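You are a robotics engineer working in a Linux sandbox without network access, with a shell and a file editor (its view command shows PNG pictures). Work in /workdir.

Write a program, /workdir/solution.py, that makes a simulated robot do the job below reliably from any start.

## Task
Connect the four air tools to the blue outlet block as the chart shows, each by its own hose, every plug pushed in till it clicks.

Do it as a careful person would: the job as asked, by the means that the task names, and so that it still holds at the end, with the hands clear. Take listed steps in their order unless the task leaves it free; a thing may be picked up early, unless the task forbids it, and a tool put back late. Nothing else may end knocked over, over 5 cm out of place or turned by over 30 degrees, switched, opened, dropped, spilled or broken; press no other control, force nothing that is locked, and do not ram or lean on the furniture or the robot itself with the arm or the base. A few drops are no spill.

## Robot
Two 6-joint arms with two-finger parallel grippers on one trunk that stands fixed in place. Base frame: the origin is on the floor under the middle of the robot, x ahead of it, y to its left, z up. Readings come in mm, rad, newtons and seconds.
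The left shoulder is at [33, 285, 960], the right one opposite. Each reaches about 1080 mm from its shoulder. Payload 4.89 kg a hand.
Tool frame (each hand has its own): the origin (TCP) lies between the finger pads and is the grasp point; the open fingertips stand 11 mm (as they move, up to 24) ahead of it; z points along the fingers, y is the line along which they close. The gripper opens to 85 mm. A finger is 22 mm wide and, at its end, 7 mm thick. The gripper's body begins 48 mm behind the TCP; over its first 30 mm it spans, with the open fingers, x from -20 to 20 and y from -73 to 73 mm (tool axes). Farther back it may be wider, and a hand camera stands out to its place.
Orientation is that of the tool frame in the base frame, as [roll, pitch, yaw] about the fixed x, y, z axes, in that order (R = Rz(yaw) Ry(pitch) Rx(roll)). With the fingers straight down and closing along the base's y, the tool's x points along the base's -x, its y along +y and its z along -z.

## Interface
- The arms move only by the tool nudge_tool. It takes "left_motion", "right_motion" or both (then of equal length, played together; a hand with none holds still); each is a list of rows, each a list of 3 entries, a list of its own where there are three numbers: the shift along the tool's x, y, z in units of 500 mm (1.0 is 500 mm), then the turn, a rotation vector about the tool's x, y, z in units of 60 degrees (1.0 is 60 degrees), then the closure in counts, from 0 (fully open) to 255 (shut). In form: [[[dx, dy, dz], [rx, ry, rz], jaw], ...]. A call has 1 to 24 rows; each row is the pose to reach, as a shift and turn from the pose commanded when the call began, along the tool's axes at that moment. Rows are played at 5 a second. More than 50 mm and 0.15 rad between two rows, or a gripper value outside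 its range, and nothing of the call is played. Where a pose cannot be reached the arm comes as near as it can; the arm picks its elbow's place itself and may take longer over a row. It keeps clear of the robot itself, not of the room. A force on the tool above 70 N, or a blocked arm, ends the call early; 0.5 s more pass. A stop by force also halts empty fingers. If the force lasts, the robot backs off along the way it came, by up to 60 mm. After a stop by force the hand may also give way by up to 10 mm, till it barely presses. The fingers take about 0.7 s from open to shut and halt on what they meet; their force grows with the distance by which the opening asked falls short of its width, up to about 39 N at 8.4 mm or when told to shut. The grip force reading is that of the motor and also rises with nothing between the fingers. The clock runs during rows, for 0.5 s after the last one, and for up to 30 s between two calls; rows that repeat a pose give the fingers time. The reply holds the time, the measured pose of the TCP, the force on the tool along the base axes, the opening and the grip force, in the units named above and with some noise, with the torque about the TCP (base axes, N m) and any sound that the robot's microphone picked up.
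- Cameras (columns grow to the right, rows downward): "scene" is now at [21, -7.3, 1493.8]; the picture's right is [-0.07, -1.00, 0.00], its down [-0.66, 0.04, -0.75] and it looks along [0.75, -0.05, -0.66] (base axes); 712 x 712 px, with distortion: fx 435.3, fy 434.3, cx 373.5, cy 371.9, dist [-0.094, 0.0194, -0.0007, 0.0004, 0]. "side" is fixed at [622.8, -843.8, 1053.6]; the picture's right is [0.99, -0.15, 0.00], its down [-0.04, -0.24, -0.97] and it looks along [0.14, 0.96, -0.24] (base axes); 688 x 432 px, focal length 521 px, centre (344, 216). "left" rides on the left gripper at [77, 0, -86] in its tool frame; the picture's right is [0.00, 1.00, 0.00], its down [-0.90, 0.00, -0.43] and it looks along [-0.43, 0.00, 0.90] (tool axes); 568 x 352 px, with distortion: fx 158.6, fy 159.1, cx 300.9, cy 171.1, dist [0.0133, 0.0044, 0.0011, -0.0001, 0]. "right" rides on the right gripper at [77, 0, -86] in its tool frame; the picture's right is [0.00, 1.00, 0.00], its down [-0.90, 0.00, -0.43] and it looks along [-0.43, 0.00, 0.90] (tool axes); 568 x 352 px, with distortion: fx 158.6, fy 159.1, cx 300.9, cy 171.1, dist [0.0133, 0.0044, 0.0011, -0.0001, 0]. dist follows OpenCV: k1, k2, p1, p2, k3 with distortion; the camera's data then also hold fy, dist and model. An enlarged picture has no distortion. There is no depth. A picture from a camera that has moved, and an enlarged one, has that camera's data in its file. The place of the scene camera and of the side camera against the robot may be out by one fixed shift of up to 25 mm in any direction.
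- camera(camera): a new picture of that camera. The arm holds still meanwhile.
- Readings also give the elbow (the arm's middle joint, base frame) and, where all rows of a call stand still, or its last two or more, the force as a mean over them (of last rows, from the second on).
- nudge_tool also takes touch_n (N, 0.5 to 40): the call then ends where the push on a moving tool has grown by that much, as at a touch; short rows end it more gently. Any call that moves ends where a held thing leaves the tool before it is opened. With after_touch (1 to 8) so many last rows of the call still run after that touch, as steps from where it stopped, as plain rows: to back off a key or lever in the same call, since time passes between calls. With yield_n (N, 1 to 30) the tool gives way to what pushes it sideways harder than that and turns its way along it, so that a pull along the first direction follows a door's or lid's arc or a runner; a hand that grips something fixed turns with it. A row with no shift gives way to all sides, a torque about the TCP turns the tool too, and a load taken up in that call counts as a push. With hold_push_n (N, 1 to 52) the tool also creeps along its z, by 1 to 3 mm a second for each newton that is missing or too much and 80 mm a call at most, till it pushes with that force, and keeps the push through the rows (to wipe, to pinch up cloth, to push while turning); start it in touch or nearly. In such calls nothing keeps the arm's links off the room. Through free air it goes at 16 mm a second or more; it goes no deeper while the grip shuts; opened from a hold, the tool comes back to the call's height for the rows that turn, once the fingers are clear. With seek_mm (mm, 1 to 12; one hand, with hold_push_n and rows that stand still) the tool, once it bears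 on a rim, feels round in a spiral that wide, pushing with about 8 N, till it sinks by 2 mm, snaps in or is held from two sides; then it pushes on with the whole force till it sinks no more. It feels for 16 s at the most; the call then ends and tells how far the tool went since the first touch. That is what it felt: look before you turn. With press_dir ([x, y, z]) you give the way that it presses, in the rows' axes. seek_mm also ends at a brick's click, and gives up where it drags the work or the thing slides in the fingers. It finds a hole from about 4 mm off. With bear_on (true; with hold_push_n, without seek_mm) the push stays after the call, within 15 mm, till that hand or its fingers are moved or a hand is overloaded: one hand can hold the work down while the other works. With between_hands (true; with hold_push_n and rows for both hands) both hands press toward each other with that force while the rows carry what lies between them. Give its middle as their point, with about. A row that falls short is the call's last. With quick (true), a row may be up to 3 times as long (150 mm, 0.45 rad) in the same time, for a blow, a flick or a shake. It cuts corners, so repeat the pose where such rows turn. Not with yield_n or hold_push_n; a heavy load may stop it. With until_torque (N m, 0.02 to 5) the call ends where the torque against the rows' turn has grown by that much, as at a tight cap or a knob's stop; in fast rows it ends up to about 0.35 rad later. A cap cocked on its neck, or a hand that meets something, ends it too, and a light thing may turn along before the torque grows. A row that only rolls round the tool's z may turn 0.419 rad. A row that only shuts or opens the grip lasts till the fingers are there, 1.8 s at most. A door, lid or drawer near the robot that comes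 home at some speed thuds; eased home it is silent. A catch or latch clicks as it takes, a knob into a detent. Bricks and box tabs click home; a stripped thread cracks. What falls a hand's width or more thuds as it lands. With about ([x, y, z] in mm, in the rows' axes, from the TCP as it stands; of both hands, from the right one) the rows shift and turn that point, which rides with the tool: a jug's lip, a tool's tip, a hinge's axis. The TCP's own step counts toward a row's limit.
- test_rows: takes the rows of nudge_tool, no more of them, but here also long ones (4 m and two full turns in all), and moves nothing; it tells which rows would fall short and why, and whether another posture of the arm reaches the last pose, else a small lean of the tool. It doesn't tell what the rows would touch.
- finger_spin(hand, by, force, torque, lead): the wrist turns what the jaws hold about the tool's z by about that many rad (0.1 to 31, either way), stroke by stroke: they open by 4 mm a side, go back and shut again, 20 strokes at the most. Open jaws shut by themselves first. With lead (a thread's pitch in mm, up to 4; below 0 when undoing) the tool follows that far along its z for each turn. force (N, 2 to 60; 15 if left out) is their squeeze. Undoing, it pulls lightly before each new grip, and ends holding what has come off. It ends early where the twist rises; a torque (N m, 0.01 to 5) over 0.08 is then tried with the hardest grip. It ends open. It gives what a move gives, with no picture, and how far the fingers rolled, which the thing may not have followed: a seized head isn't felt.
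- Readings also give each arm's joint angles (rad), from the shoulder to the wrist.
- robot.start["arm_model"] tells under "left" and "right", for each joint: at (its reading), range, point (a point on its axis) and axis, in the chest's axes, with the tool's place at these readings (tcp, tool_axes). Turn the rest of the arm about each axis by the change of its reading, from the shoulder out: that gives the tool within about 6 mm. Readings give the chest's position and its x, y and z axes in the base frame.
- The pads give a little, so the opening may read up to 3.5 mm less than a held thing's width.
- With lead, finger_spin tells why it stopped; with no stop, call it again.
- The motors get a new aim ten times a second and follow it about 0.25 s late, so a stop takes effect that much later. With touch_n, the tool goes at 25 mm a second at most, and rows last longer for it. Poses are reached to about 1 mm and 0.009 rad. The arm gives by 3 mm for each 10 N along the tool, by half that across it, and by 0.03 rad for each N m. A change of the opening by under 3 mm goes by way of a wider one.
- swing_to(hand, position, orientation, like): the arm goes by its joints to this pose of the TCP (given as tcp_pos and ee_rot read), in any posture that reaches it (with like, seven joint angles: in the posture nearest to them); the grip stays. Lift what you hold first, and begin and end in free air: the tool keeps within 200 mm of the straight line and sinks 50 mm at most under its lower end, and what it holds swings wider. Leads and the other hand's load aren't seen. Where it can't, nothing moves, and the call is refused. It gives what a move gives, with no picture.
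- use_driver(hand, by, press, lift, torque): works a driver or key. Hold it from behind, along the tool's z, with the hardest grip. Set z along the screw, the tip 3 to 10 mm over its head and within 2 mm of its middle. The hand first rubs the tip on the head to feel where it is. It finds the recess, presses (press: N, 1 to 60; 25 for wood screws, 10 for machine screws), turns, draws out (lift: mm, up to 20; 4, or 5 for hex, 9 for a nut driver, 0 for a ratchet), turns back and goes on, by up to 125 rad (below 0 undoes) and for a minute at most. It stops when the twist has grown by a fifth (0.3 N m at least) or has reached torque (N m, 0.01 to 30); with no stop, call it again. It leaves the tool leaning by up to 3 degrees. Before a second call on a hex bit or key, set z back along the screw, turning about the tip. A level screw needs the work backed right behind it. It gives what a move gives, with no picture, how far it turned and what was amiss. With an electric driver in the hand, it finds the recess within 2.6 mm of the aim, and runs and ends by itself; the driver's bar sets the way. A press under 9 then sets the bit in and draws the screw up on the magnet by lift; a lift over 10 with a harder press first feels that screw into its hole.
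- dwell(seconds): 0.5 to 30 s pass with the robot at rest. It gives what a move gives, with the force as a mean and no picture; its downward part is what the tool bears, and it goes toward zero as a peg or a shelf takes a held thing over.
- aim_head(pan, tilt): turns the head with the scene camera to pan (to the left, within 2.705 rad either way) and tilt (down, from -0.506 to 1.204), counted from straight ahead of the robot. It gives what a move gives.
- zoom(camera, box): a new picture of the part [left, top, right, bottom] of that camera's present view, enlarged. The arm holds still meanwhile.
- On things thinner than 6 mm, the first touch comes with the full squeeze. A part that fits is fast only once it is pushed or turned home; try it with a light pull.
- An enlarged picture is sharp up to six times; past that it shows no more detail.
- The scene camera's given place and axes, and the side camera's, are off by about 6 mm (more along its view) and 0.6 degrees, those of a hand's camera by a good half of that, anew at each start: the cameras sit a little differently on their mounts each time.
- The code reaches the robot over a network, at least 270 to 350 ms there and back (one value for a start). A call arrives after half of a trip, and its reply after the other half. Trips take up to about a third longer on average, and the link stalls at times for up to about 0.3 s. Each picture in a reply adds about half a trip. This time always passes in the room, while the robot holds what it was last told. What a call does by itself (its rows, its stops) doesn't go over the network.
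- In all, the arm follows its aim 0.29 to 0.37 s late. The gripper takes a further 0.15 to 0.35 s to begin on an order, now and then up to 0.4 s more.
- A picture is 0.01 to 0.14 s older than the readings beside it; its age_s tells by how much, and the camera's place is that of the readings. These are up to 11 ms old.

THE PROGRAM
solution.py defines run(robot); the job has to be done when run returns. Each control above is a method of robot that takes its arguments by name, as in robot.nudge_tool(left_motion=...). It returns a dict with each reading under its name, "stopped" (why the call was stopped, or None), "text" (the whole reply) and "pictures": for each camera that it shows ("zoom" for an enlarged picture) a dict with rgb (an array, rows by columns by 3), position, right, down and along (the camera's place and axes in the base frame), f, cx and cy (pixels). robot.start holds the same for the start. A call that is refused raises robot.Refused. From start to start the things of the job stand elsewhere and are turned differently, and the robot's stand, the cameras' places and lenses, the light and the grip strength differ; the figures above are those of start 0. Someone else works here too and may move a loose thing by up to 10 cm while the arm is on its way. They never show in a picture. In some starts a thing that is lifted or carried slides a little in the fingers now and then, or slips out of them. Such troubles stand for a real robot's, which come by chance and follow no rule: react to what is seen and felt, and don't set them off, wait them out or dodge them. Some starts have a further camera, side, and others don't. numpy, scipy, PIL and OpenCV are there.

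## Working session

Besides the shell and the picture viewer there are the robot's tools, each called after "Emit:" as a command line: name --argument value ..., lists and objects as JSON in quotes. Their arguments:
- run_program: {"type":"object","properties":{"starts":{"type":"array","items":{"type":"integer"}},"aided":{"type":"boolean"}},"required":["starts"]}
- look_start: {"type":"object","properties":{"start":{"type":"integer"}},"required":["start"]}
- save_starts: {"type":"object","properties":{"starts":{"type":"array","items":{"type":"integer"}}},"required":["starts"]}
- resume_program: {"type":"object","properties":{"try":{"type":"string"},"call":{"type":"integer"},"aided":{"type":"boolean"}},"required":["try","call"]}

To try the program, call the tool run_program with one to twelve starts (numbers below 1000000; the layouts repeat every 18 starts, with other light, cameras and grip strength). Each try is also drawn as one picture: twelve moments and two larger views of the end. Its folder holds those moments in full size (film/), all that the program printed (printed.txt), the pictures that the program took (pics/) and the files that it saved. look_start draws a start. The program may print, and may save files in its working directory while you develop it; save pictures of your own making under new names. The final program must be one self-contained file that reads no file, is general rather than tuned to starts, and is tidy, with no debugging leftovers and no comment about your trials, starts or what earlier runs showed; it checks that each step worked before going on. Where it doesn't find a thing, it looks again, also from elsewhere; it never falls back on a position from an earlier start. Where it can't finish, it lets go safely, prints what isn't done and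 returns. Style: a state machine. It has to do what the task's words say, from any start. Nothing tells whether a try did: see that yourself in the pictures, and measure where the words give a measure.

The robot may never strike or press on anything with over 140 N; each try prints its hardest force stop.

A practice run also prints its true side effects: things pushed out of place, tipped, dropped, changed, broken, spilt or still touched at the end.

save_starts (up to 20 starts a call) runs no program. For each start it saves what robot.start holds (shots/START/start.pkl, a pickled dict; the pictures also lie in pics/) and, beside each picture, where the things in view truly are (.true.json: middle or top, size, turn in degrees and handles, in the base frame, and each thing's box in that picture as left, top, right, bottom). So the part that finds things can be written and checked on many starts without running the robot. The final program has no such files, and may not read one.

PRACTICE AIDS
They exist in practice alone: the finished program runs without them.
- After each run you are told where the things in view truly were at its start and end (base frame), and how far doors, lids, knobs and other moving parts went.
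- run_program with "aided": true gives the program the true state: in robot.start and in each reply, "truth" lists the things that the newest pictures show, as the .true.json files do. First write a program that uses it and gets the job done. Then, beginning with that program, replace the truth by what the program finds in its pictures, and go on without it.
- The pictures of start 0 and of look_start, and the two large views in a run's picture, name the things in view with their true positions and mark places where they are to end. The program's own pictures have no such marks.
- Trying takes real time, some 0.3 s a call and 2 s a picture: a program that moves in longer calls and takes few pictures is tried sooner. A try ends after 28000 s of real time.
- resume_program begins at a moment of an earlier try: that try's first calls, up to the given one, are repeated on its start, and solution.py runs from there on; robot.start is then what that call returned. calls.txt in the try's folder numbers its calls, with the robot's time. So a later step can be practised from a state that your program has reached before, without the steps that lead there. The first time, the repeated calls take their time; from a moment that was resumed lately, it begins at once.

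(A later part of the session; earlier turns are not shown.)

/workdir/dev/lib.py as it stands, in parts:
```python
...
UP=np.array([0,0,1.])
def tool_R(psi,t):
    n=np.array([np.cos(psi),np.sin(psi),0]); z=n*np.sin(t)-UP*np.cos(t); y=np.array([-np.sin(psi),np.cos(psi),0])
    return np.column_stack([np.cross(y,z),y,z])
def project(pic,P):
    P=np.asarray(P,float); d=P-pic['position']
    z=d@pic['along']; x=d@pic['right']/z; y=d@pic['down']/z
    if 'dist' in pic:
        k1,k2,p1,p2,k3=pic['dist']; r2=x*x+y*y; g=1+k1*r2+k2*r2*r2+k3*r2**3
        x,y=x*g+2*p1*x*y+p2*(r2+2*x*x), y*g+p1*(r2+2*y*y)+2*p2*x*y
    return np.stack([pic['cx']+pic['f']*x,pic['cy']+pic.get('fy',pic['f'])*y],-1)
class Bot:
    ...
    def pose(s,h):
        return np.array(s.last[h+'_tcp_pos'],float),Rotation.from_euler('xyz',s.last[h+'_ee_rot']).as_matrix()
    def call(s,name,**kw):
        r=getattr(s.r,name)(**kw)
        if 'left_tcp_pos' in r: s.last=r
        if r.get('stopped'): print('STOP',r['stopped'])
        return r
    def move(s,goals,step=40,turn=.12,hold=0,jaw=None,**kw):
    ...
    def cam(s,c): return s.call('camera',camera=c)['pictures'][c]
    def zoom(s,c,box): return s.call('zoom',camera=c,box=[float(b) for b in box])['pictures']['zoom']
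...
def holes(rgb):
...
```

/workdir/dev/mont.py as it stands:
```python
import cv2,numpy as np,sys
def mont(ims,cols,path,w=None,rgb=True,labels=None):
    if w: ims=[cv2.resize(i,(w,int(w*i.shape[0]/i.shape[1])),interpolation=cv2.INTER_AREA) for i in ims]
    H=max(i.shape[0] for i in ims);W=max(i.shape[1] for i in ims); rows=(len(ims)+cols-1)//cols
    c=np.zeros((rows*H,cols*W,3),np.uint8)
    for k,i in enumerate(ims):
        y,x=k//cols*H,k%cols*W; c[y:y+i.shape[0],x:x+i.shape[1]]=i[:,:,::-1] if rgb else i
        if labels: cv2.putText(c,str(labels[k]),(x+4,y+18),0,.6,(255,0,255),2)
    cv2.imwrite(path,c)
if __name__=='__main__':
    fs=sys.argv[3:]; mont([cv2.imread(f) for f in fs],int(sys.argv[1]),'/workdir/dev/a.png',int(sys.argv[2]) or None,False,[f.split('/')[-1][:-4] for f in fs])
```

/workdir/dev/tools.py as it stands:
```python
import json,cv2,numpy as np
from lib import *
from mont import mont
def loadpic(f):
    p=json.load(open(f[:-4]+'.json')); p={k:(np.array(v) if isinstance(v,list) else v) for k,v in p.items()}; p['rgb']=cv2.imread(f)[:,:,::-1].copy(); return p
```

Emit:
run_program --starts '[0]'

```text
start 0: the program ran to its end; ended at 49 s after 30 calls; force stops 0; side effects: none; picture: runs/004_start0/film.png
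truly, at the start (base frame, mm): yellow air hose middle [849.0, -77.0, 743.0]; yellow plug middle [812.0, 159.0, 747.0], turned 72.0 degrees; yellow plug middle [865.0, -316.0, 747.0], turned 56.0 degrees; blue air hose middle [711.0, -135.0, 743.0]; blue plug middle [696.0, 105.0, 747.0], turned 33.0 degrees; blue plug middle [727.0, -374.0, 747.0], turned 107.0 degrees; red air hose middle [861.0, 81.0, 743.0]; red plug middle [834.0, 320.0, 747.0], turned 107.0 degrees; red plug middle [889.0, -157.0, 747.0], turned 114.0 degrees; green air hose middle [788.0, -8.0, 743.0]; green plug middle [729.0, 224.0, 747.0], turned 159.0 degrees; green plug middle [848.0, -241.0, 747.0], turned 143.0 degrees
truly, at the end (base frame, mm): yellow air hose middle [849.0, -77.0, 743.0]; yellow plug middle [812.0, 159.0, 747.0], turned 72.0 degrees; yellow plug middle [865.0, -316.0, 747.0], turned 56.0 degrees; blue air hose middle [711.0, -135.0, 743.0]; blue plug middle [696.0, 105.0, 747.0], turned 33.0 degrees; blue plug middle [727.0, -374.0, 747.0], turned 107.0 degrees; red air hose middle [861.0, 81.0, 743.0]; red plug middle [834.0, 320.0, 747.0], turned 107.0 degrees; red plug middle [889.0, -157.0, 747.0], turned 114.0 degrees; green air hose middle [788.0, -8.0, 743.0]; green plug middle [729.0, 224.0, 747.0], turned 159.0 degrees; green plug middle [848.0, -241.0, 747.0], turned 143.0 degrees; scrap tray middle [888.0, -550.0, 755.0], turned -90.0 degrees; air line chart middle [1110.0, 79.0, 873.0], turned -73.0 degrees
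   3.1 left [780.6 176.5 851.3] err [0.6 1.5 1.3] [ 0.04 -3.93 -1.49] F [0.2, 0.6, 0.4] gap 85.2
   5.4 left [840.1 176.1 829.4] err [ 0.1  1.1 -0.6] [ 0.04 -3.93 -1.49] F [0.0, -0.7, -0.7] gap 85.2
   8.0 left [850.  175.1 814.7] err [ 0.   0.1 -0.3] [-1.59  0.   -1.59] F [-0.7, -0.7, 0.3] gap 85.2
   10.9 left [820.9 174.7 805.6] err [ 0.9 -0.3  0.6] [ 1.3   1.6  -0.51] F [0.9, 0.4, 0.7] gap 85.2
   13.8 left [820.  104.9 819.9] err [ 0.  -0.1 -0.1] [1.94 0.07 0.95] F [-0.4, 0.4, -0.1] gap 85.2
   17.7 left [819.4 244.6 819.6] err [-0.6 -0.4 -0.4] [ 1.28 -4.93  1.87] F [-0.1, -0.4, -0.1] gap 85.2
   21.0 left [830.   -1.4 821.1] err [ 0.  -1.4  1.1] [-1.73  2.07 -0.38] F [0.5, 0.5, 0.8] gap 85.2
   24.1 left [751.1 273.6 900. ] err [ 1.1 -1.4  0. ] [ 0.6  -2.    3.59] F [-0.8, -0.1, 0.5] gap 85.2
   27.3 right [ 779.3 -208.   849.2] err [-0.7  2.  -0.8] [-1.69  3.06  5.26] F [-0.4, -0.3, -1.0] gap 85.2
   29.6 right [ 839.7 -209.   829.5] err [-0.3  1.  -0.5] [-1.69  3.06  5.26] F [0.3, 0.4, 0.0] gap 85.2
   32.1 right [ 848.9 -208.9  815. ] err [-1.1  1.1  0. ] [0.59 2.   1.59] F [0.0, -0.5, 0.1] gap 85.2
   35.2 right [ 820.3 -209.8  806.1] err [0.3 0.2 1.1] [0.2  1.6  1.38] F [-0.3, 0.3, -0.4] gap 85.2
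   38.1 right [ 820.8 -139.6  819.4] err [ 0.8  0.4 -0.6] [ 1.59 -3.93 -0.  ] F [-0.5, 0.1, 0.0] gap 85.2
   41.9 right [ 819.4 -279.7  820.1] err [-0.6  0.3  0.1] [ 0.78 -2.94  3.76] F [0.9, 0.3, -0.7] gap 85.2
   45.3 right [830.5 -34.7 820.4] err [0.5 0.3 0.4] [-4.14  2.07 -1.49] F [-0.4, 0.2, 1.2] gap 85.2
   48.4 right [ 750.6 -310.4  901.8] err [ 0.6 -0.4  1.8] [-1.61 -7.   -5.6 ] F [0.3, -1.0, -0.8] gap 85.2
```

```bash
cd /workdir/dev; cat > ba.py <<'E'
from tools import *
from scipy.optimize import least_squares
o=pickle.load(open('../runs/004_start0/e2.pkl','rb'))
S0=np.array([[885,-18+d,783] for d in (225,160,75,25,-25,-75,-160,-225)],float)
obs=[];ims=[]
for h,(p,R),pic in o:
    H=holes(pic['rgb']); im=pic['rgb'].copy()
    print(h,R.T@(pic['position']-p),R.T@pic['along'],R.T@pic['right'],pic['f'],len(H))
    for x,y,a in H:
        d=np.linalg.norm(project(pic,S0)-[x,y],axis=1); k=d.argmin()
        cv2.circle(im,(int(x),int(y)),int(a),(255,0,255),1)
        obs.append((h,pic,k,np.array([x,y]),a))
    ims.append(im)
mont(ims[:7]+ims[7:9],3,'a.png')
def cor(pic,c):
    C=np.array([pic['right'],pic['down'],pic['along']]); C2=Rotation.from_rotvec(c[3:]/1000).as_matrix()@C
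    return dict(pic,position=pic['position']+C.T@c[:3],right=C2[0],down=C2[1],along=C2[2])
def res(x):
    S=x[:24].reshape(8,3); c={'left':x[24:30],'right':x[30:36]}
    r=[(project(cor(pic,c[h]),S[k])-uv)/pic['f']*np.linalg.norm(S[k]-pic['position']) for h,pic,k,uv,a in obs]
    return np.r_[np.concatenate(r),x[24:]*.01,(x[:24]-S0.ravel())*1e-3]
s=least_squares(res,np.r_[S0.ravel(),np.zeros(12)])
print(s.x[:24].reshape(8,3),s.x[24:30],s.x[30:]); print(s.fun[:2*len(obs)].reshape(-1,2).T); print([(o[0][0],int(o[2])) for o in obs])
print([round(a/pic['f']*((s.x[3*k:3*k+3]-pic['position'])@pic['along']),1) for h,pic,k,uv,a in obs])
E
python3 ba.py
```

```text
left [ 76.49   0.51 -85.41] [-0.43 -0.    0.9 ] [-0.  1. -0.] 645.1 2
left [ 76.33   0.21 -85.56] [-0.43 -0.    0.9 ] [-0.  1. -0.] 645.1 2
left [ 76.5    0.56 -85.9 ] [-0.43  0.    0.9 ] [-0.  1. -0.] 645.4 1
left [ 76.84   0.73 -85.62] [-0.43 -0.    0.9 ] [-0.  1.  0.] 645.1 1
left [ 76.32   0.4  -85.34] [-0.43 -0.    0.9 ] [-0.  1.  0.] 645.8 2
left [ 76.85   0.22 -85.65] [-0.43  0.    0.9 ] [-0.  1. -0.] 645.8 2
left [ 76.74   0.88 -85.38] [-0.43 -0.    0.9 ] [-0.  1.  0.] 645.1 2
right [ 77.47   0.24 -85.86] [-0.43 -0.    0.9 ] [-0.  1.  0.] 645.1 2
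right [ 77.86   0.14 -85.68] [-0.43 -0.    0.9 ] [-0.  1.  0.] 645.1 1
right [ 77.27   0.43 -85.35] [-0.43  0.    0.9 ] [-0.  1. -0.] 645.4 1
right [ 77.7    0.28 -85.53] [-0.43 -0.    0.9 ] [-0.  1.  0.] 645.1 1
right [ 77.62  -0.06 -85.72] [-0.43  0.    0.9 ] [-0.  1. -0.] 646.2 2
right [ 77.29   0.79 -85.38] [-0.43 -0.    0.9 ] [-0.  1.  0.] 645.8 2
right [ 77.81   0.17 -85.35] [-0.43 -0.    0.9 ] [0. 1. 0.] 645.1 2
[[ 882.98  187.18  783.08]
 [ 882.67  121.74  782.21]
 [ 887.74   38.33  780.75]
 [ 890.28  -13.66  778.34]
 [ 881.62  -65.05  783.57]
 [ 885.    -93.    783.  ]
 [ 882.1  -199.95  783.36]
 [ 882.13 -265.12  783.37]] [  2.97  -4.75  -6.88  -1.14  -8.08 -11.95] [-3.93  0.67 -2.25 -0.22 -1.33  2.3 ]
[[ 0.06 -0.06  0.02  0.07 -0.03 -0.07  0.04  0.01 -0.02 -0.02  0.   -0.    0.05  0.09  0.04 -0.09  0.18 -0.01 -0.06 -0.14 -0.05  0.    0.  ]
 [ 0.04  0.06 -0.05  0.02  0.09 -0.   -0.04 -0.03 -0.05 -0.02 -0.   -0.02 -0.13 -0.14  0.09 -0.11 -0.05  0.13  0.12  0.07 -0.01  0.02  0.  ]]
[('l', 0), ('l', 1), ('l', 0), ('l', 1), ('l', 0), ('l', 0), ('l', 0), ('l', 1), ('l', 1), ('l', 0), ('l', 2), ('l', 3), ('r', 6), ('r', 7), ('r', 6), ('r', 6), ('r', 6), ('r', 7), ('r', 6), ('r', 6), ('r', 7), ('r', 3), ('r', 4)]
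[np.float64(8.1), np.float64(8.5), np.float64(7.9), np.float64(8.5), np.float64(7.8), np.float64(8.0), np.float64(8.5), np.float64(7.8), np.float64(9.0), np.float64(8.2), np.float64(8.3), np.float64(8.3), np.float64(8.4), np.float64(8.7), np.float64(8.2), np.float64(8.1), np.float64(8.3), np.float64(9.1), np.float64(8.7), np.float64(8.8), np.float64(8.3), np.float64(8.6), np.float64(8.3)]
```

View /workdir/dev/a.png

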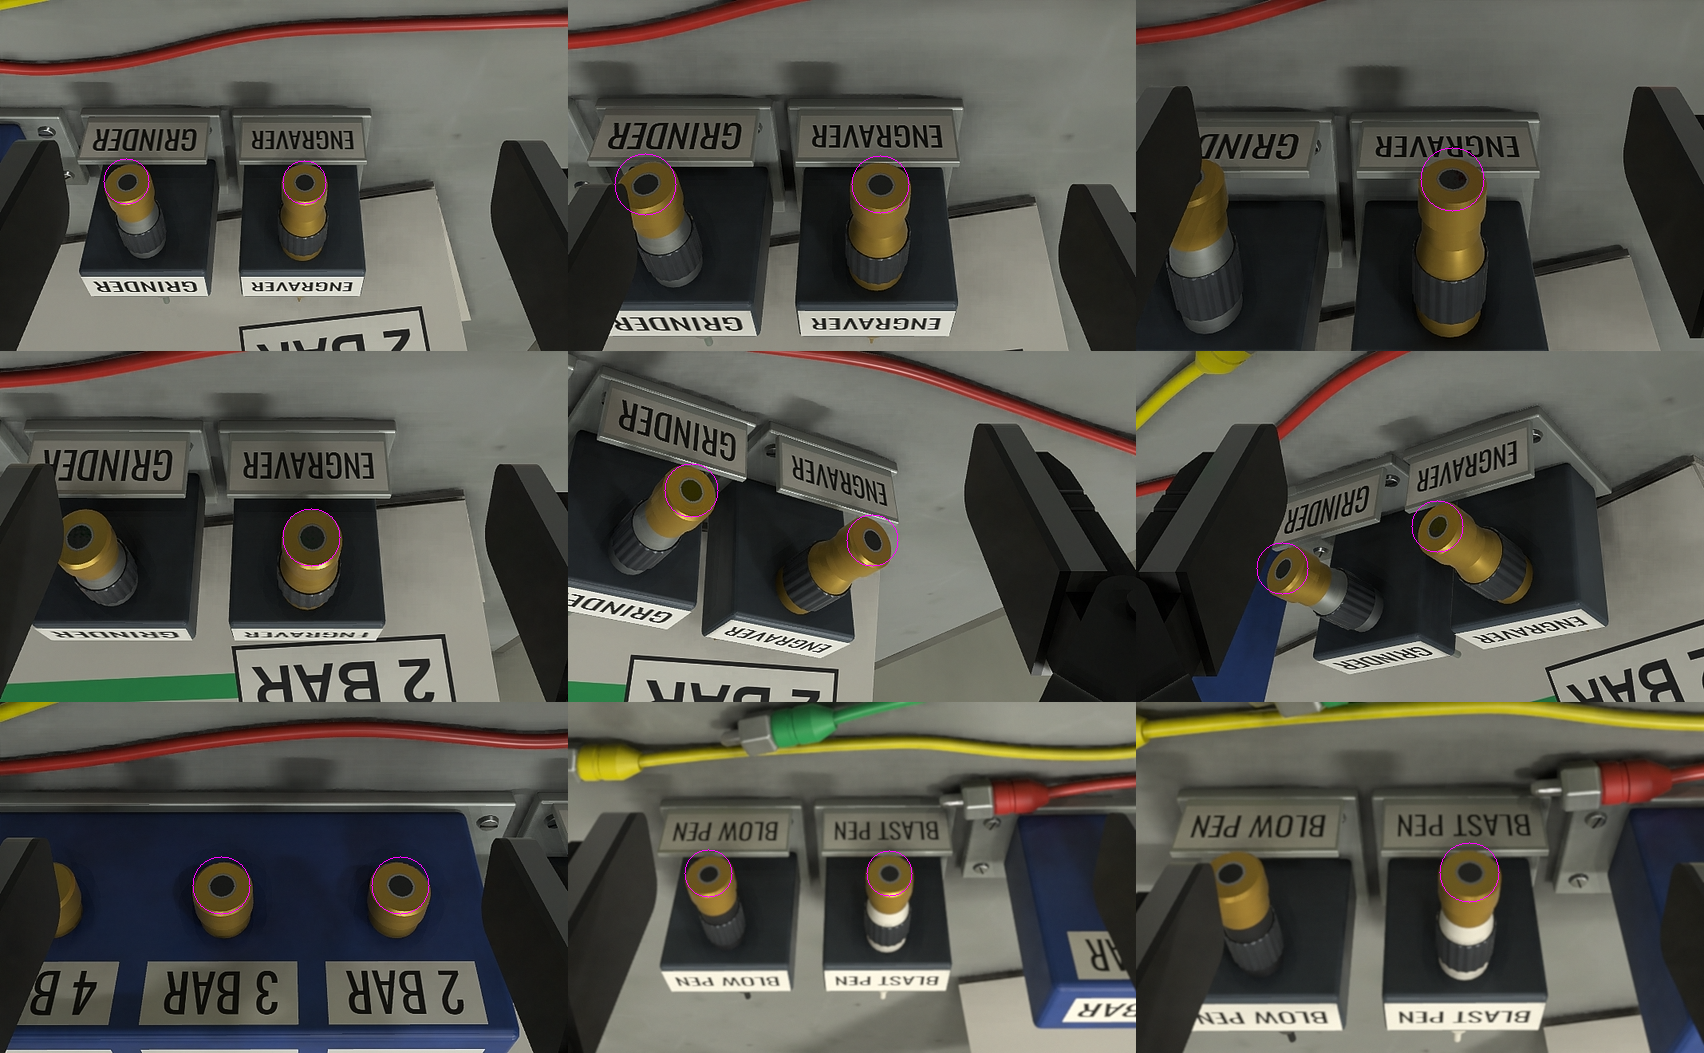

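```bash
cd /workdir; cat > dev/e3.py <<'E'
def plugs(b,col):
    return [t['centre'] for t in b.last['truth'] if t['name']==col+' plug']
def run(robot):
    b=Bot(robot); h='right'; t=np.radians(10)
    def snap():
        b.cam(h); b.zoom(h,[230,150,370,237]); b.cam('side'); r=b.call('camera',camera='scene'); print([(x['name'][:1],x['centre']) for x in r['truth'] if 'plug' in x['name']])
    c=np.array([727,-374,747.]); psi=np.arctan2(-20,2.); n=np.array([np.cos(psi),np.sin(psi),0]); R=tool_R(psi,t)
    g=c-n*2-R[:,2]*15
    b.move({h:(g+UP*60,R)},jaw={h:150},hold=2)
    snap()
    r=b.move({h:(g-UP*10,R)},step=10,touch_n=3); print(r['text'][:400])
    p,_=b.pose(h)
    g2=g.copy(); g2[2]=p[2]+3
    b.move({h:(g2,R)},hold=1)
    r=b.move({h:(g2,R)},jaw={h:255},hold=3); print(r['right_gripper_force'])
    off=R.T@(c-b.pose(h)[0]); print('off',off)
    snap()
    b.move({h:(g2+UP*40,R)},step=20,hold=2)
    snap()
    R2=tool_R(0,t); S=np.array([882.2,-265.1,783.3])
    b.move({h:(S-[22+15,0,0]-R2@off,R2)},step=20,turn=.08,hold=2)
    snap()
    for d in (6,3,1,0,-1,-2,-3,-4,-5,-6,-7,-8,-9,-10,-11,-12,-13,-14,-16,-18,-20):
        r=b.move({h:(S-[22+d,0,0]-R2@off,R2)},hold=2)
        print(d,r['right_mean force'],[l for l in r['text'].split('\n') if 'ound' in l or 'click' in l])
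        if d in (0,): snap()
        if r['right_force'][0]<-35 or r['stopped']: break
    snap()
E
cat dev/lib.py dev/e3.py > solution.py
```

```text
(no output)
```

Emit:
run_program --starts '[0]' --aided true

```text
start 0: the program ran to its end; ended at 66 s after 51 calls; force stops 0; side effects: al blue plug b is still touched; picture: runs/005_start0/film.png
truly, at the start (base frame, mm): yellow air hose middle [849.0, -77.0, 743.0]; yellow plug middle [812.0, 159.0, 747.0], turned 72.0 degrees; yellow plug middle [865.0, -316.0, 747.0], turned 56.0 degrees; blue air hose middle [711.0, -135.0, 743.0]; blue plug middle [696.0, 105.0, 747.0], turned 33.0 degrees; blue plug middle [727.0, -374.0, 747.0], turned 107.0 degrees; red air hose middle [861.0, 81.0, 743.0]; red plug middle [834.0, 320.0, 747.0], turned 107.0 degrees; red plug middle [889.0, -157.0, 747.0], turned 114.0 degrees; green air hose middle [788.0, -8.0, 743.0]; green plug middle [729.0, 224.0, 747.0], turned 159.0 degrees; green plug middle [848.0, -241.0, 747.0], turned 143.0 degrees
truly, at the end (base frame, mm): yellow air hose middle [849.0, -77.0, 743.0]; yellow plug middle [812.0, 159.0, 747.0], turned 72.0 degrees; yellow plug middle [865.0, -316.0, 747.0], turned 56.0 degrees; blue air hose middle [733.0, -107.0, 755.0]; blue plug middle [691.0, 122.0, 747.0], turned -2.0 degrees; blue plug middle [871.0, -265.0, 785.0], turned -91.0 degrees; red air hose middle [861.0, 81.0, 743.0]; red plug middle [834.0, 320.0, 747.0], turned 107.0 degrees; red plug middle [889.0, -157.0, 747.0], turned 114.0 degrees; green air hose middle [788.0, -8.0, 743.0]; green plug middle [729.0, 224.0, 747.0], turned 159.0 degrees; green plug middle [848.0, -241.0, 747.0], turned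 143.0 degrees; scrap tray middle [888.0, -550.0, 755.0], turned -90.0 degrees; air line chart middle [1110.0, 79.0, 873.0], turned -73.0 degrees
-0.2, -0.7, -0.3] gap 14.1
-1 [0.29, 0.19, -0.36] []
   39.5 right [ 856.8 -265.2  805.6] err [-0.71  0.54 -0.2 ] [ 3.31 -1.47 -1.57] F [-0.3, 0.4, 0.2] gap 14.1
-2 [0.01, -0.01, -0.13] []
   41.1 right [ 857.8 -265.4  805.8] err [-0.71  0.34  0.  ] [ 2.97 -1.47 -3.53] F [-0.5, 0.2, 0.3] gap 14.1
-3 [-0.77, 0.17, 0.05] []
   42.7 right [ 858.2 -265.3  806.1] err [-1.31  0.44  0.3 ] [ 2.97  0.53 -3.54] F [-2.0, 0.8, 1.2] gap 14.1
-4 [-2.11, 0.57, 0.64] []
   44.4 right [ 859.4 -264.8  806.5] err [-1.11  0.94  0.7 ] [ 2.97  0.53 -3.54] F [-4.4, 0.6, 0.5] gap 14.1
-5 [-4.8, 0.88, 1.61] []
   45.9 right [ 859.9 -264.8  806.5] err [-1.61  0.94  0.7 ] [ 2.97  1.53 -3.54] F [-6.3, -0.2, 3.1] gap 14.1
-6 [-6.66, -0.12, 2.18] []
   47.6 right [ 860.9 -264.8  806.7] err [-1.61  0.94  0.9 ] [ 2.97  1.53 -3.54] F [-8.8, 0.5, 2.7] gap 14.1
-7 [-8.08, -0.11, 2.16] []
   49.2 right [ 860.9 -264.8  806.7] err [-2.61  0.94  0.9 ] [ 2.97  1.53 -3.54] F [-7.6, 0.3, 1.7] gap 14.1
-8 [-8.54, 0.03, 2.38] []
   50.9 right [ 861.4 -265.   806.7] err [-3.11  0.74  0.9 ] [ 2.98  5.53 -3.55] F [-11.0, -0.6, 2.0] gap 14.1
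-9 [-10.76, -0.28, 3.14] []
   52.5 right [ 861.9 -265.   806.8] err [-3.61  0.74  1.  ] [ 2.98  6.53 -3.55] F [-13.0, -0.6, 3.6] gap 14.1
-10 [-12.49, 0.05, 3.11] []
   54.1 right [ 862.7 -265.   806.7] err [-3.81  0.74  0.9 ] [ 4.98  8.52 -3.56] F [-15.9, -0.1, 5.8] gap 14.1
-11 [-15.46, -0.27, 5.01] []
   55.7 right [ 864.7 -264.9  806.8] err [-2.81  0.84  1.  ] [ 2.98  5.53 -3.55] F [-11.6, 0.4, 3.8] gap 14.1
-12 [-12.44, -0.21, 3.82] []
   57.3 right [ 865.6 -264.8  806.9] err [-2.91  0.94  1.1 ] [ 2.98  5.53 -3.55] F [-11.6, 0.7, 4.0] gap 14.1
-13 [-11.81, -0.26, 3.75] []
   58.8 right [ 866.6 -264.9  806.9] err [-2.91  0.84  1.1 ] [ 3.98  8.52 -3.56] F [-13.8, -1.0, 5.2] gap 14.1
-14 [-14.13, -0.26, 4.67] []
   60.6 right [ 866.8 -264.9  806.9] err [-4.71  0.84  1.1 ] [ 4.99 11.52 -3.57] F [-18.2, -0.2, 6.0] gap 14.1
-16 [-18.1, -0.59, 5.91] []
   62.1 right [ 867.  -264.9  807.1] err [-6.51  0.84  1.3 ] [ 5.   19.52 -3.6 ] F [-23.3, 0.3, 5.5] gap 14.1
-18 [-23.24, -0.42, 5.49] []
   63.7 right [ 867.4 -265.1  807.3] err [-8.11  0.64  1.5 ] [ 5.02 26.52 -3.62] F [-29.6, -1.0, 6.0] gap 14.1
-20 [-29.39, -0.81, 6.41] []
[('y', [812.0, 159.0, 747.0]), ('y', [865.0, -316.0, 747.0]), ('b', [691.0, 122.0, 747.0]), ('b', [871.0, -265.0, 785.0]), ('r', [834.0, 320.0, 747.0]), ('r', [889.0, -157.0, 747.0]), ('g', [729.0, 224.0, 747.0]), ('g', [848.0, -241.0, 747.0])]
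```

```bash
cd /workdir; R=runs/005_start0; head -n 32 $R/printed.txt | cut -c1-330; Z=($R/pics/*_zoom.png); S=($R/pics/*_side.png); python3 dev/mont.py 3 568 ${Z[0]} ${Z[1]} ${Z[2]} ${Z[3]} ${Z[4]} ${Z[5]} ${S[3]} ${S[4]} ${S[6]}
```

```text
   3.9 right [ 728.3 -369.6  821.2] err [ 1.76 -0.18 -0.57] [1.67 1.53 0.46] F [-0.4, 0.3, 0.5] gap 34.9
[('y', [812.0, 159.0, 747.0]), ('y', [865.0, -316.0, 747.0]), ('b', [696.0, 105.0, 747.0]), ('b', [727.0, -374.0, 747.0]), ('r', [834.0, 320.0, 747.0]), ('r', [889.0, -157.0, 747.0]), ('g', [729.0, 224.0, 747.0]), ('g', [848.0, -241.0, 747.0])]
STOP stopped in row 7 (right hand): the force on the tool changed by as much as was asked; the commanded pose now lies on the row's line, as far along as the tool got
   9.9 right [ 726.6 -369.5  764.5] err [ 0.06 -0.08 12.73] [1.67 3.53 0.46] F [-0.7, -1.0, 0.7] gap 34.9
time_s: 9.9
left_tcp_pos: [527.7, 189.0, 1100.6]
left_ee_rot: [3.142, 0.0, 3.142]
left_force: [-0.2, -0.2, -0.1]
left_wrist_torque: [-0.03, -0.02, 0.0]
left_finger_gap: 85.2
left_gripper_force: 0.1
left_joint angles: [0.199, 0.033, 0.0, 1.644, 1.679, 1.571, 0.199]
left_elbow: [71.7, 409.2, 1385.0]
right_tcp_pos: [726.6, -369.5, 764.5]
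right_ee_rot: [-3.14, 0.171, 1.67]
right_force: [-0.7, -1.0, 0.
   11.3 right [ 725.9 -369.7  767.8] err [-0.64 -0.28  0.3 ] [1.67 1.53 0.46] F [0.1, 0.7, 0.0] gap 34.9
   13.5 right [ 725.9 -369.4  769.5] err [-0.64  0.02  2.  ] [ 1.67 -6.47  0.46] F [-1.2, 0.3, 3.7] gap 14.9
39.5
off [-0.71  0.64 22.97]
[('y', [812.0, 159.0, 747.0]), ('y', [865.0, -316.0, 747.0]), ('b', [696.0, 105.0, 747.0]), ('b', [726.0, -374.0, 748.0]), ('r', [834.0, 320.0, 747.0]), ('r', [889.0, -157.0, 747.0]), ('g', [729.0, 224.0, 747.0]), ('g', [848.0, -241.0, 747.0])]
   17.6 right [ 726.9 -370.2  807.1] err [ 0.36 -0.78 -0.4 ] [ 3.67 -5.47  0.47] F [0.6, 0.7, -0.5] gap 14.4
[('y', [812.0, 159.0, 747.0]), ('y', [865.0, -316.0, 747.0]), ('b', [697.0, 102.0, 747.0]), ('b', [727.0, -375.0, 785.0]), ('r', [834.0, 320.0, 747.0]), ('r', [889.0, -157.0, 747.0]), ('g', [729.0, 224.0, 747.0]), ('g', [848.0, -241.0, 747.0])]
   25.1 right [ 840.5 -264.3  806.1] err [-0.01  1.44  0.3 ] [ 2.97 -1.47 -3.53] F [-0.8, 0.1, -0.6] gap 14.4
[('y', [812.0, 159.0, 747.0]), ('y', [865.0, -316.0, 747.0]), ('b', [693.0, 125.0, 748.0]), ('b', [845.0, -265.0, 784.0]), ('r', [834.0, 320.0, 747.0]), ('r', [889.0, -157.0, 747.0]), ('g', [729.0, 224.0, 747.0]), ('g', [848.0, -241.0, 747.0])]
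   29.0 right [ 849.5 -265.1  805.9] err [-0.01  0.64  0.1 ] [ 3.31 -1.47 -1.57] F [0.3, -0.1, 0.3] gap 14.4
6 [0.06, 0.11, -0.03] []
   30.6 right [ 852.5 -265.3  806.8] err [-0.01  0.44  1.  ] [ 3.31 -1.47 -1.57] F [0.5, 0.6, 0.6] gap 14.4
3 [0.06, 0.16, -0.13] []
   32.2 right [ 854.5 -265.4  805.7] err [-0.01  0.34 -0.1 ] [ 3.31 -1.47 -1.57] F [0.1, 0.0, 0.8] gap 14.4
1 [0.34, 0.09, -0.31] []
   34.0 right [ 854.5 -265.4  805.7] err [-1.01  0.34 -0.1 ] [ 3.31 -1.47 -1.57] F [0.0, 0.2, -0.5] gap 14.1
```

View /workdir/dev/a.png

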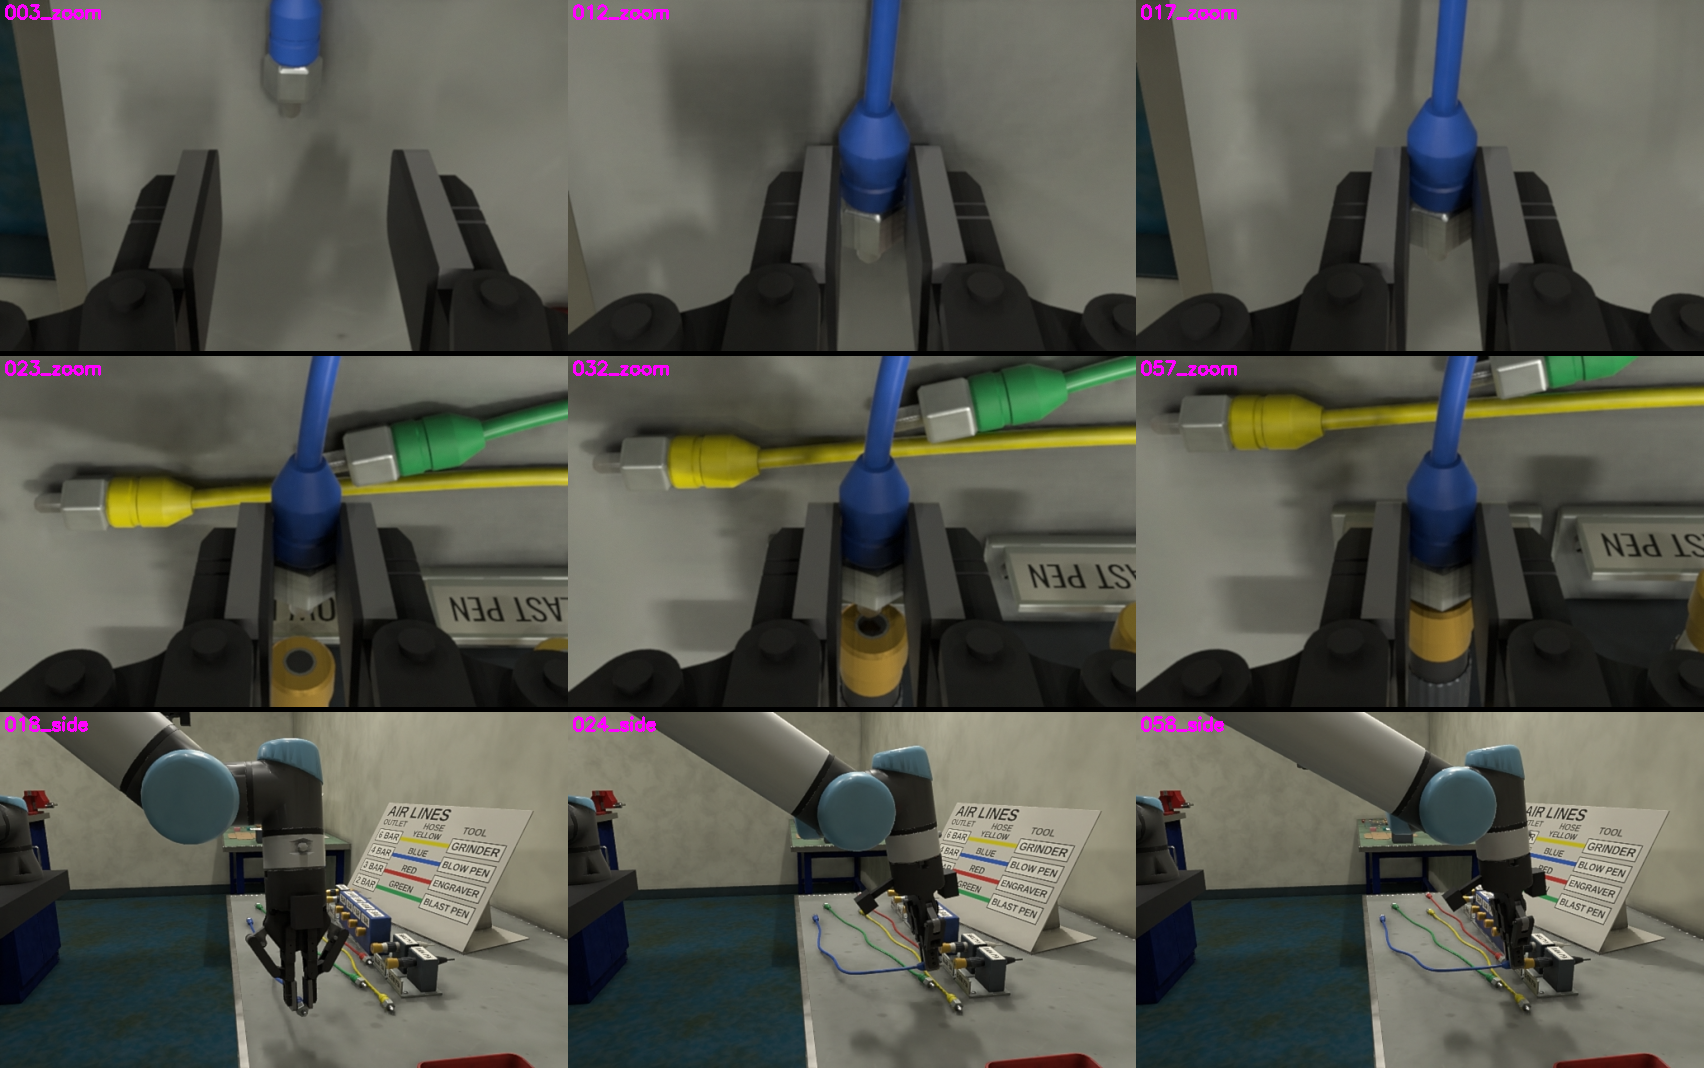

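```bash
cd /workdir; cat > dev/e4.py <<'E'
def extra(r):
    return [l for l in r['text'].split('\n') if not l.startswith(('left','right','time','chest','head'))], [k for k in r if not k.startswith(('left','right','time','chest','head','truth','text','pictures','stopped'))]
def tr(b,col='b'):
    r=b.call('camera',camera='scene'); return [x['centre'] for x in r['truth'] if 'plug' in x['name'] and x['name'][0]==col]
def grab(b,h,c,psi,t):
    n=np.array([np.cos(psi),np.sin(psi),0]); R=tool_R(psi,t)
    g=c-n*2-R[:,2]*18; g[2]=740+23.5*np.cos(t)+11*np.sin(t)
    b.move({h:(g+UP*70,R)},jaw={h:175},hold=2)
    b.move({h:(g,R)},step=20,hold=1)
    r=b.move({h:(g,R)},jaw={h:255},hold=3)
    off=R.T@(c+UP-b.pose(h)[0]); print('off',off)
    b.zoom(h,[250,165,350,227])
    b.move({h:(g+UP*50,R)},step=20,hold=1)
    b.zoom(h,[250,165,350,227])
    return off
def run(robot):
    b=Bot(robot); h='right'; t=np.radians(0); full=robot.start['pictures']['scene']
    b.move({'left':(np.array([600,430,1080.]),tool_R(0,0)),'right':(np.array([600,-430,1080.]),tool_R(0,0))})
    for jaw in (255,215,175,150):
        b.move({h:(np.array([690,-250,775.]),tool_R(0,0))},jaw={h:jaw},hold=4)
        b.move({h:(np.array([690,-250,755.]),tool_R(0,0))},step=2,touch_n=3)
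        p=b.pose(h)[0]
        b.move({h:(p-UP*1,tool_R(0,0))},hold=3); b.move({h:(p-UP*2,tool_R(0,0))},hold=3)
        b.move({h:(np.array([690,-250,775.]),tool_R(0,0))})
    b.move({h:(np.array([690,-250,900.]),tool_R(np.pi/2,0))},jaw={h:175},hold=3)
    sd=robot.start['pictures']['side']; out=[]
    for psi,jaw in ((np.pi/2,175),(np.pi/2,215),(0,215)):
        b.move({h:(np.array([690,-250,900.]),tool_R(psi,0))},jaw={h:jaw},hold=4)
        u,v=project(sd,[690,-250,970]); out.append((b.pose(h),b.zoom('side',[u-160,v-100,u+160,v+100])))
    pickle.dump(out,open('e4.pkl','wb'))
    off=grab(b,h,np.array([727,-374,747.]),np.arctan2(-20,2.),t)
    R2=tool_R(0,t); S=np.array([882.2,-265.1,783.3])
    at=lambda d,dy=0,dz=0:{h:(S-[22+d,-dy,-dz]-R2@off,R2)}
    b.move(at(15),step=20,turn=.08,hold=2); print(tr(b))
    for dy,dz in ((0,0),(1.5,0),(-1.5,0),(0,1.5),(0,-1.5),(2.5,0),(-2.5,0),(0,2.5),(0,-2.5),(3.5,0),(0,3.5),(5,0)):
        b.move(at(3,dy,dz),hold=1)
        r=b.move(at(-6,dy,dz),step=2,hold=3); print('OFFSET',dy,dz,r['right_mean force'],extra(r))
        b.move(at(3,dy,dz),hold=1)
    b.move(at(3),hold=1)
    r=b.move(at(-18),step=1.5,hold=3); print(extra(r),tr(b))
    for d in (-10,-8,-6,-4,-2,0,3,6):
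        r=b.move(at(d),hold=3); print('PULL',d,r['right_mean force'],extra(r))
        if r['right_force'][0]>30: break
    print(tr(b))
    r=b.move(at(-18),step=1.5,hold=3); print(extra(r)); b.move(at(-10))
    b.move(at(-10),jaw={h:175},hold=3)
    b.move(at(-5,0,80)); b.move({'right':(np.array([600,-430,1080.]),tool_R(0,0))})
    print(tr(b)); b.zoom('scene',[200,280,520,480]); b.cam('side')
E
cat dev/lib.py dev/e4.py > solution.py
```

```text
(no output)
```

Emit:
run_program --starts '[0]' --aided true

```text
start 0: the program ran to its end; ended at 176 s after 92 calls; force stops 0; side effects: none; picture: runs/006_start0/film.png
truly, at the start (base frame, mm): yellow air hose middle [849.0, -77.0, 743.0]; yellow plug middle [812.0, 159.0, 747.0], turned 72.0 degrees; yellow plug middle [865.0, -316.0, 747.0], turned 56.0 degrees; blue air hose middle [711.0, -135.0, 743.0]; blue plug middle [696.0, 105.0, 747.0], turned 33.0 degrees; blue plug middle [727.0, -374.0, 747.0], turned 107.0 degrees; red air hose middle [861.0, 81.0, 743.0]; red plug middle [834.0, 320.0, 747.0], turned 107.0 degrees; red plug middle [889.0, -157.0, 747.0], turned 114.0 degrees; green air hose middle [788.0, -8.0, 743.0]; green plug middle [729.0, 224.0, 747.0], turned 159.0 degrees; green plug middle [848.0, -241.0, 747.0], turned 143.0 degrees
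truly, at the end (base frame, mm): yellow air hose middle [849.0, -77.0, 743.0]; yellow plug middle [812.0, 159.0, 747.0], turned 72.0 degrees; yellow plug middle [865.0, -316.0, 747.0], turned 56.0 degrees; blue air hose middle [734.0, -110.0, 752.0]; blue plug middle [697.0, 119.0, 747.0], turned 14.0 degrees; blue plug middle [870.0, -265.0, 784.0], turned 129.0 degrees; red air hose middle [861.0, 81.0, 743.0]; red plug middle [834.0, 320.0, 747.0], turned 107.0 degrees; red plug middle [889.0, -157.0, 747.0], turned 114.0 degrees; green air hose middle [788.0, -8.0, 743.0]; green plug middle [729.0, 224.0, 747.0], turned 159.0 degrees; green plug middle [848.0, -241.0, 747.0], turned 143.0 degrees
.5  799.9] err [-0.45 -0.05  0.3 ] [ 3.59 -0.   -1.59] F [-0.5, 0.2, 0.4] gap 15.4
   138.2 right [ 859.7 -261.   800.1] err [-3.95  0.45  0.5 ] [ 3.6   9.   -1.61] F [-12.9, -0.9, 4.2] gap 15.4
OFFSET 5 0 [-13.26, -0.98, 4.14] ([], [])
   139.7 right [ 854.5 -261.7  799.6] err [-0.15 -0.25  0.  ] [ 3.59 -0.   -1.59] F [-0.1, -0.7, 0.3] gap 15.4
   141.0 right [ 855.2 -266.6  799.6] err [ 0.55 -0.15  0.  ] [ 3.59 -0.   -1.59] F [-0.5, 0.6, -0.6] gap 15.4
   145.5 right [ 869.  -265.2  801.3] err [-6.65  1.25  1.7 ] [ 3.61 21.   -1.63] F [-27.4, -0.4, 7.6] gap 15.4
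(['heard: snap'], ['heard']) [[697.0, 119.0, 747.0], [871.0, -265.0, 784.0]]
   147.8 right [ 868.3 -265.2  801.2] err [0.65 1.25 1.6 ] [ 1.59 -4.   -3.59] F [0.9, 1.9, 2.8] gap 15.4
PULL -10 [0.57, 2.16, 2.84] ([], [])
   149.7 right [ 868.1 -265.2  801.1] err [2.45 1.25 1.5 ] [-0.61 -9.   -3.6 ] F [8.1, 2.8, -0.2] gap 15.4
PULL -8 [8.1, 2.41, 0.09] ([], [])
   151.5 right [ 866.9 -265.2  800.8] err [3.25 1.25 1.2 ] [ -1.62 -12.    -4.6 ] F [13.1, 5.3, -0.5] gap 15.4
PULL -6 [12.8, 5.14, -0.45] ([], [])
   153.2 right [ 865.6 -265.4  800.8] err [3.95 1.05 1.2 ] [ -1.62 -12.    -4.6 ] F [13.2, 5.3, -1.2] gap 15.4
PULL -4 [12.6, 4.96, -0.67] ([], [])
   155.1 right [ 859.9 -265.2  800.9] err [0.25 1.25 1.3 ] [ 2.59 -4.   -3.59] F [1.3, 1.0, 0.6] gap 15.4
PULL -2 [1.8, 2.59, 1.69] (['heard: pop'], ['heard'])
   156.9 right [ 857.3 -265.9  799.1] err [-0.35  0.55 -0.5 ] [ 3.59 -0.   -1.59] F [-0.8, -0.3, 0.3] gap 15.4
PULL 0 [-0.09, 0.08, -0.06] ([], [])
   158.7 right [ 854.3 -266.   799.9] err [-0.35  0.45  0.3 ] [ 3.59 -0.   -1.59] F [0.3, -0.1, -1.1] gap 15.4
PULL 3 [-0.18, -0.01, -0.2] ([], [])
   160.5 right [ 851.4 -265.7  799.8] err [-0.25  0.75  0.2 ] [ 3.59 -0.   -1.59] F [-0.5, 0.3, 0.3] gap 15.4
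PULL 6 [-0.05, 0.15, -0.15] ([], [])
[[697.0, 119.0, 747.0], [854.0, -266.0, 783.0]]
   165.9 right [ 869.1 -264.9  801.2] err [-6.55  1.55  1.6 ] [ 3.61 19.   -1.63] F [-23.1, -1.8, 5.0] gap 15.4
(['heard: snap'], ['heard'])
   167.2 right [ 868.6 -265.   800.8] err [0.95 1.45 1.2 ] [ 1.59 -2.   -1.59] F [2.5, 2.0, 2.3] gap 15.4
   169.8 right [ 868.6 -264.9  800.9] err [0.95 1.55 1.3 ] [ 1.59 -0.   -1.59] F [-0.4, -0.6, 0.1] gap 26.8
   171.4 right [ 861.5 -266.8  879.3] err [-1.15 -0.35 -0.3 ] [ 1.59 -0.   -1.59] F [-1.1, -0.1, 0.3] gap 26.8
   174.4 right [ 598.6 -428.2 1081.8] err [-1.4  1.8  1.8] [ 0.59 -2.   -1.59] F [0.2, 0.1, 0.2] gap 26.8
[[697.0, 119.0, 747.0], [870.0, -265.0, 784.0]]
```

```bash
cd /workdir; R=$(ls -d runs/*|tail -1); cut -c1-260 $R/printed.txt | sed -e 's/err \[[^]]*\] \[[^]]*\]//' | grep -v "^STOP" | awk 'NR<32 || !/^ /|| /F \[-?[1-9]/'
```

```text
   2.3 left [ 598.9  431.7 1081. ]  F [0.2, 0.6, 0.4] gap 85.2
   2.3 right [ 598.7 -430.6 1080.3]  F [0.4, 0.1, 0.0] gap 85.2
   6.2 right [ 688.4 -248.9  775. ]  F [-0.5, -0.4, -0.7] gap 0.0
   8.6 right [ 690.1 -250.1  763.9]  F [-0.4, -0.7, -0.1] gap 0.0
   10.5 right [ 690.1 -250.1  763.9]  F [-0.6, 0.4, 2.0] gap 0.0
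   12.2 right [ 690.1 -250.1  763.8]  F [-0.7, 0.6, 4.5] gap 0.0
   13.4 right [ 689.8 -250.3  775.2]  F [1.0, -0.4, 0.2] gap 0.0
   16.1 right [ 690.  -250.   775.6]  F [-0.1, 0.5, 0.3] gap 14.0
   18.4 right [ 690.4 -250.2  764.2]  F [-0.1, 0.2, 0.8] gap 14.0
   20.2 right [ 689.8 -249.9  764.3]  F [1.9, -0.5, 1.7] gap 14.0
   22.0 right [ 689.8 -249.9  764.3]  F [-0.3, -0.1, 5.5] gap 14.0
   23.1 right [ 688.8 -249.9  774.5]  F [0.2, -0.1, 1.1] gap 14.0
   25.5 right [ 689.  -249.9  774.8]  F [0.6, 0.1, -0.4] gap 26.8
   27.9 right [ 688.8 -250.   763.8]  F [-0.5, 0.1, 0.2] gap 26.8
   29.8 right [ 689.1 -249.9  763.7]  F [1.0, 0.9, 2.7] gap 26.8
   31.6 right [ 689.1 -249.9  763.7]  F [-1.3, 0.1, 4.9] gap 26.8
   32.8 right [ 690.2 -248.8  774.7]  F [0.2, -0.9, 0.0] gap 26.8
   35.2 right [ 690.3 -248.9  774.9]  F [0.4, 1.3, 0.5] gap 34.8
   37.7 right [ 690.5 -250.   763. ]  F [-0.4, -0.3, 0.8] gap 34.8
   39.4 right [ 691.2 -249.9  763.2]  F [-1.1, -0.2, 1.7] gap 35.3
   41.3 right [ 691.2 -249.9  763.2]  F [-1.7, -0.8, 5.1] gap 35.3
   42.5 right [ 690.  -249.8  775.4]  F [0.3, -0.7, -0.2] gap 34.6
   46.9 right [ 689.9 -249.2  900.5]  F [-1.0, 0.3, -0.3] gap 27.2
   49.0 right [ 689.9 -249.2  900.4]  F [0.9, 0.6, -0.5] gap 27.2
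   51.9 right [ 689.9 -249.2  900.4]  F [0.2, -0.3, -0.6] gap 13.0
   57.1 right [ 690.7 -249.1  900.5]  F [0.3, 0.1, 0.2] gap 13.0
   61.6 right [ 726.6 -370.6  834.7]  F [-0.2, -0.7, -0.7] gap 26.7
   63.6 right [ 725.3 -371.8  763.8]  F [0.4, -0.6, 0.5] gap 26.7
   65.8 right [ 725.4 -371.6  764.3]  F [0.0, 1.1, 1.9] gap 15.4
off [-2.55  1.35 16.3 ]
   68.2 right [ 726.6 -371.9  813.3]  F [0.0, 0.6, 0.0] gap 15.4
[[697.0, 120.0, 747.0], [846.0, -267.0, 782.0]]
   78.5 right [ 862.3 -265.5  801.6]  F [-7.6, 2.0, 3.9] gap 15.4
OFFSET 0 0 [-8.19, 2.01, 3.92] ([], [])
   83.9 right [ 861.7 -264.9  801. ]  F [-7.4, -2.8, 2.8] gap 15.4
OFFSET 1.5 0 [-7.15, -2.6, 3.36] ([], [])
   89.2 right [ 861.7 -265.3  801.1]  F [-8.5, 3.5, 2.7] gap 15.4
OFFSET -1.5 0 [-8.09, 3.66, 3.61] ([], [])
   94.6 right [ 861.7 -265.3  801.2]  F [-7.2, 2.5, 0.6] gap 15.4
OFFSET 0 1.5 [-5.85, 2.51, 0.95] ([], [])
   100.0 right [ 861.8 -265.3  800.1]  F [-6.9, 1.9, 3.5] gap 15.4
OFFSET 0 -1.5 [-6.34, 1.47, 3.75] ([], [])
   105.4 right [ 861.7 -265.   800.2]  F [-6.4, -1.8, 1.4] gap 15.4
OFFSET 2.5 0 [-6.57, -2.7, 1.69] ([], [])
   110.8 right [ 861.8 -265.6  800.3]  F [-5.2, 3.7, 0.4] gap 15.4
OFFSET -2.5 0 [-5.51, 4.01, 0.4] ([], [])
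   116.2 right [ 861.4 -265.3  800.9]  F [-4.9, 0.2, -2.6] gap 15.4
OFFSET 0 2.5 [-4.03, 0.95, -2.58] ([], [])
   121.7 right [ 860.1 -266.   798.3]  F [-10.8, 0.2, 3.3] gap 15.4
OFFSET 0 -2.5 [-10.85, -0.12, 3.5] ([], [])
   124.7 right [ 855.3 -262.7  800. ]  F [-1.0, -0.6, -0.6] gap 15.4
   127.5 right [ 861.7 -264.9  800.7]  F [-7.1, -4.6, 1.6] gap 15.4
OFFSET 3.5 0 [-6.53, -5.16, 2.14] ([], [])
   132.8 right [ 861.9 -265.2  801.4]  F [-4.7, 1.6, -1.9] gap 15.4
OFFSET 0 3.5 [-5.68, 2.04, -2.76] ([], [])
   138.2 right [ 859.7 -261.   800.1]  F [-12.9, -0.9, 4.2] gap 15.4
OFFSET 5 0 [-13.26, -0.98, 4.14] ([], [])
   145.5 right [ 869.  -265.2  801.3]  F [-27.4, -0.4, 7.6] gap 15.4
(['heard: snap'], ['heard']) [[697.0, 119.0, 747.0], [871.0, -265.0, 784.0]]
PULL -10 [0.57, 2.16, 2.84] ([], [])
   149.7 right [ 868.1 -265.2  801.1]  F [8.1, 2.8, -0.2] gap 15.4
PULL -8 [8.1, 2.41, 0.09] ([], [])
   151.5 right [ 866.9 -265.2  800.8]  F [13.1, 5.3, -0.5] gap 15.4
PULL -6 [12.8, 5.14, -0.45] ([], [])
   153.2 right [ 865.6 -265.4  800.8]  F [13.2, 5.3, -1.2] gap 15.4
PULL -4 [12.6, 4.96, -0.67] ([], [])
   155.1 right [ 859.9 -265.2  800.9]  F [1.3, 1.0, 0.6] gap 15.4
PULL -2 [1.8, 2.59, 1.69] (['heard: pop'], ['heard'])
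PULL 0 [-0.09, 0.08, -0.06] ([], [])
PULL 3 [-0.18, -0.01, -0.2] ([], [])
PULL 6 [-0.05, 0.15, -0.15] ([], [])
[[697.0, 119.0, 747.0], [854.0, -266.0, 783.0]]
   165.9 right [ 869.1 -264.9  801.2]  F [-23.1, -1.8, 5.0] gap 15.4
(['heard: snap'], ['heard'])
   167.2 right [ 868.6 -265.   800.8]  F [2.5, 2.0, 2.3] gap 15.4
   171.4 right [ 861.5 -266.8  879.3]  F [-1.1, -0.1, 0.3] gap 26.8
[[697.0, 119.0, 747.0], [870.0, -265.0, 784.0]]
```

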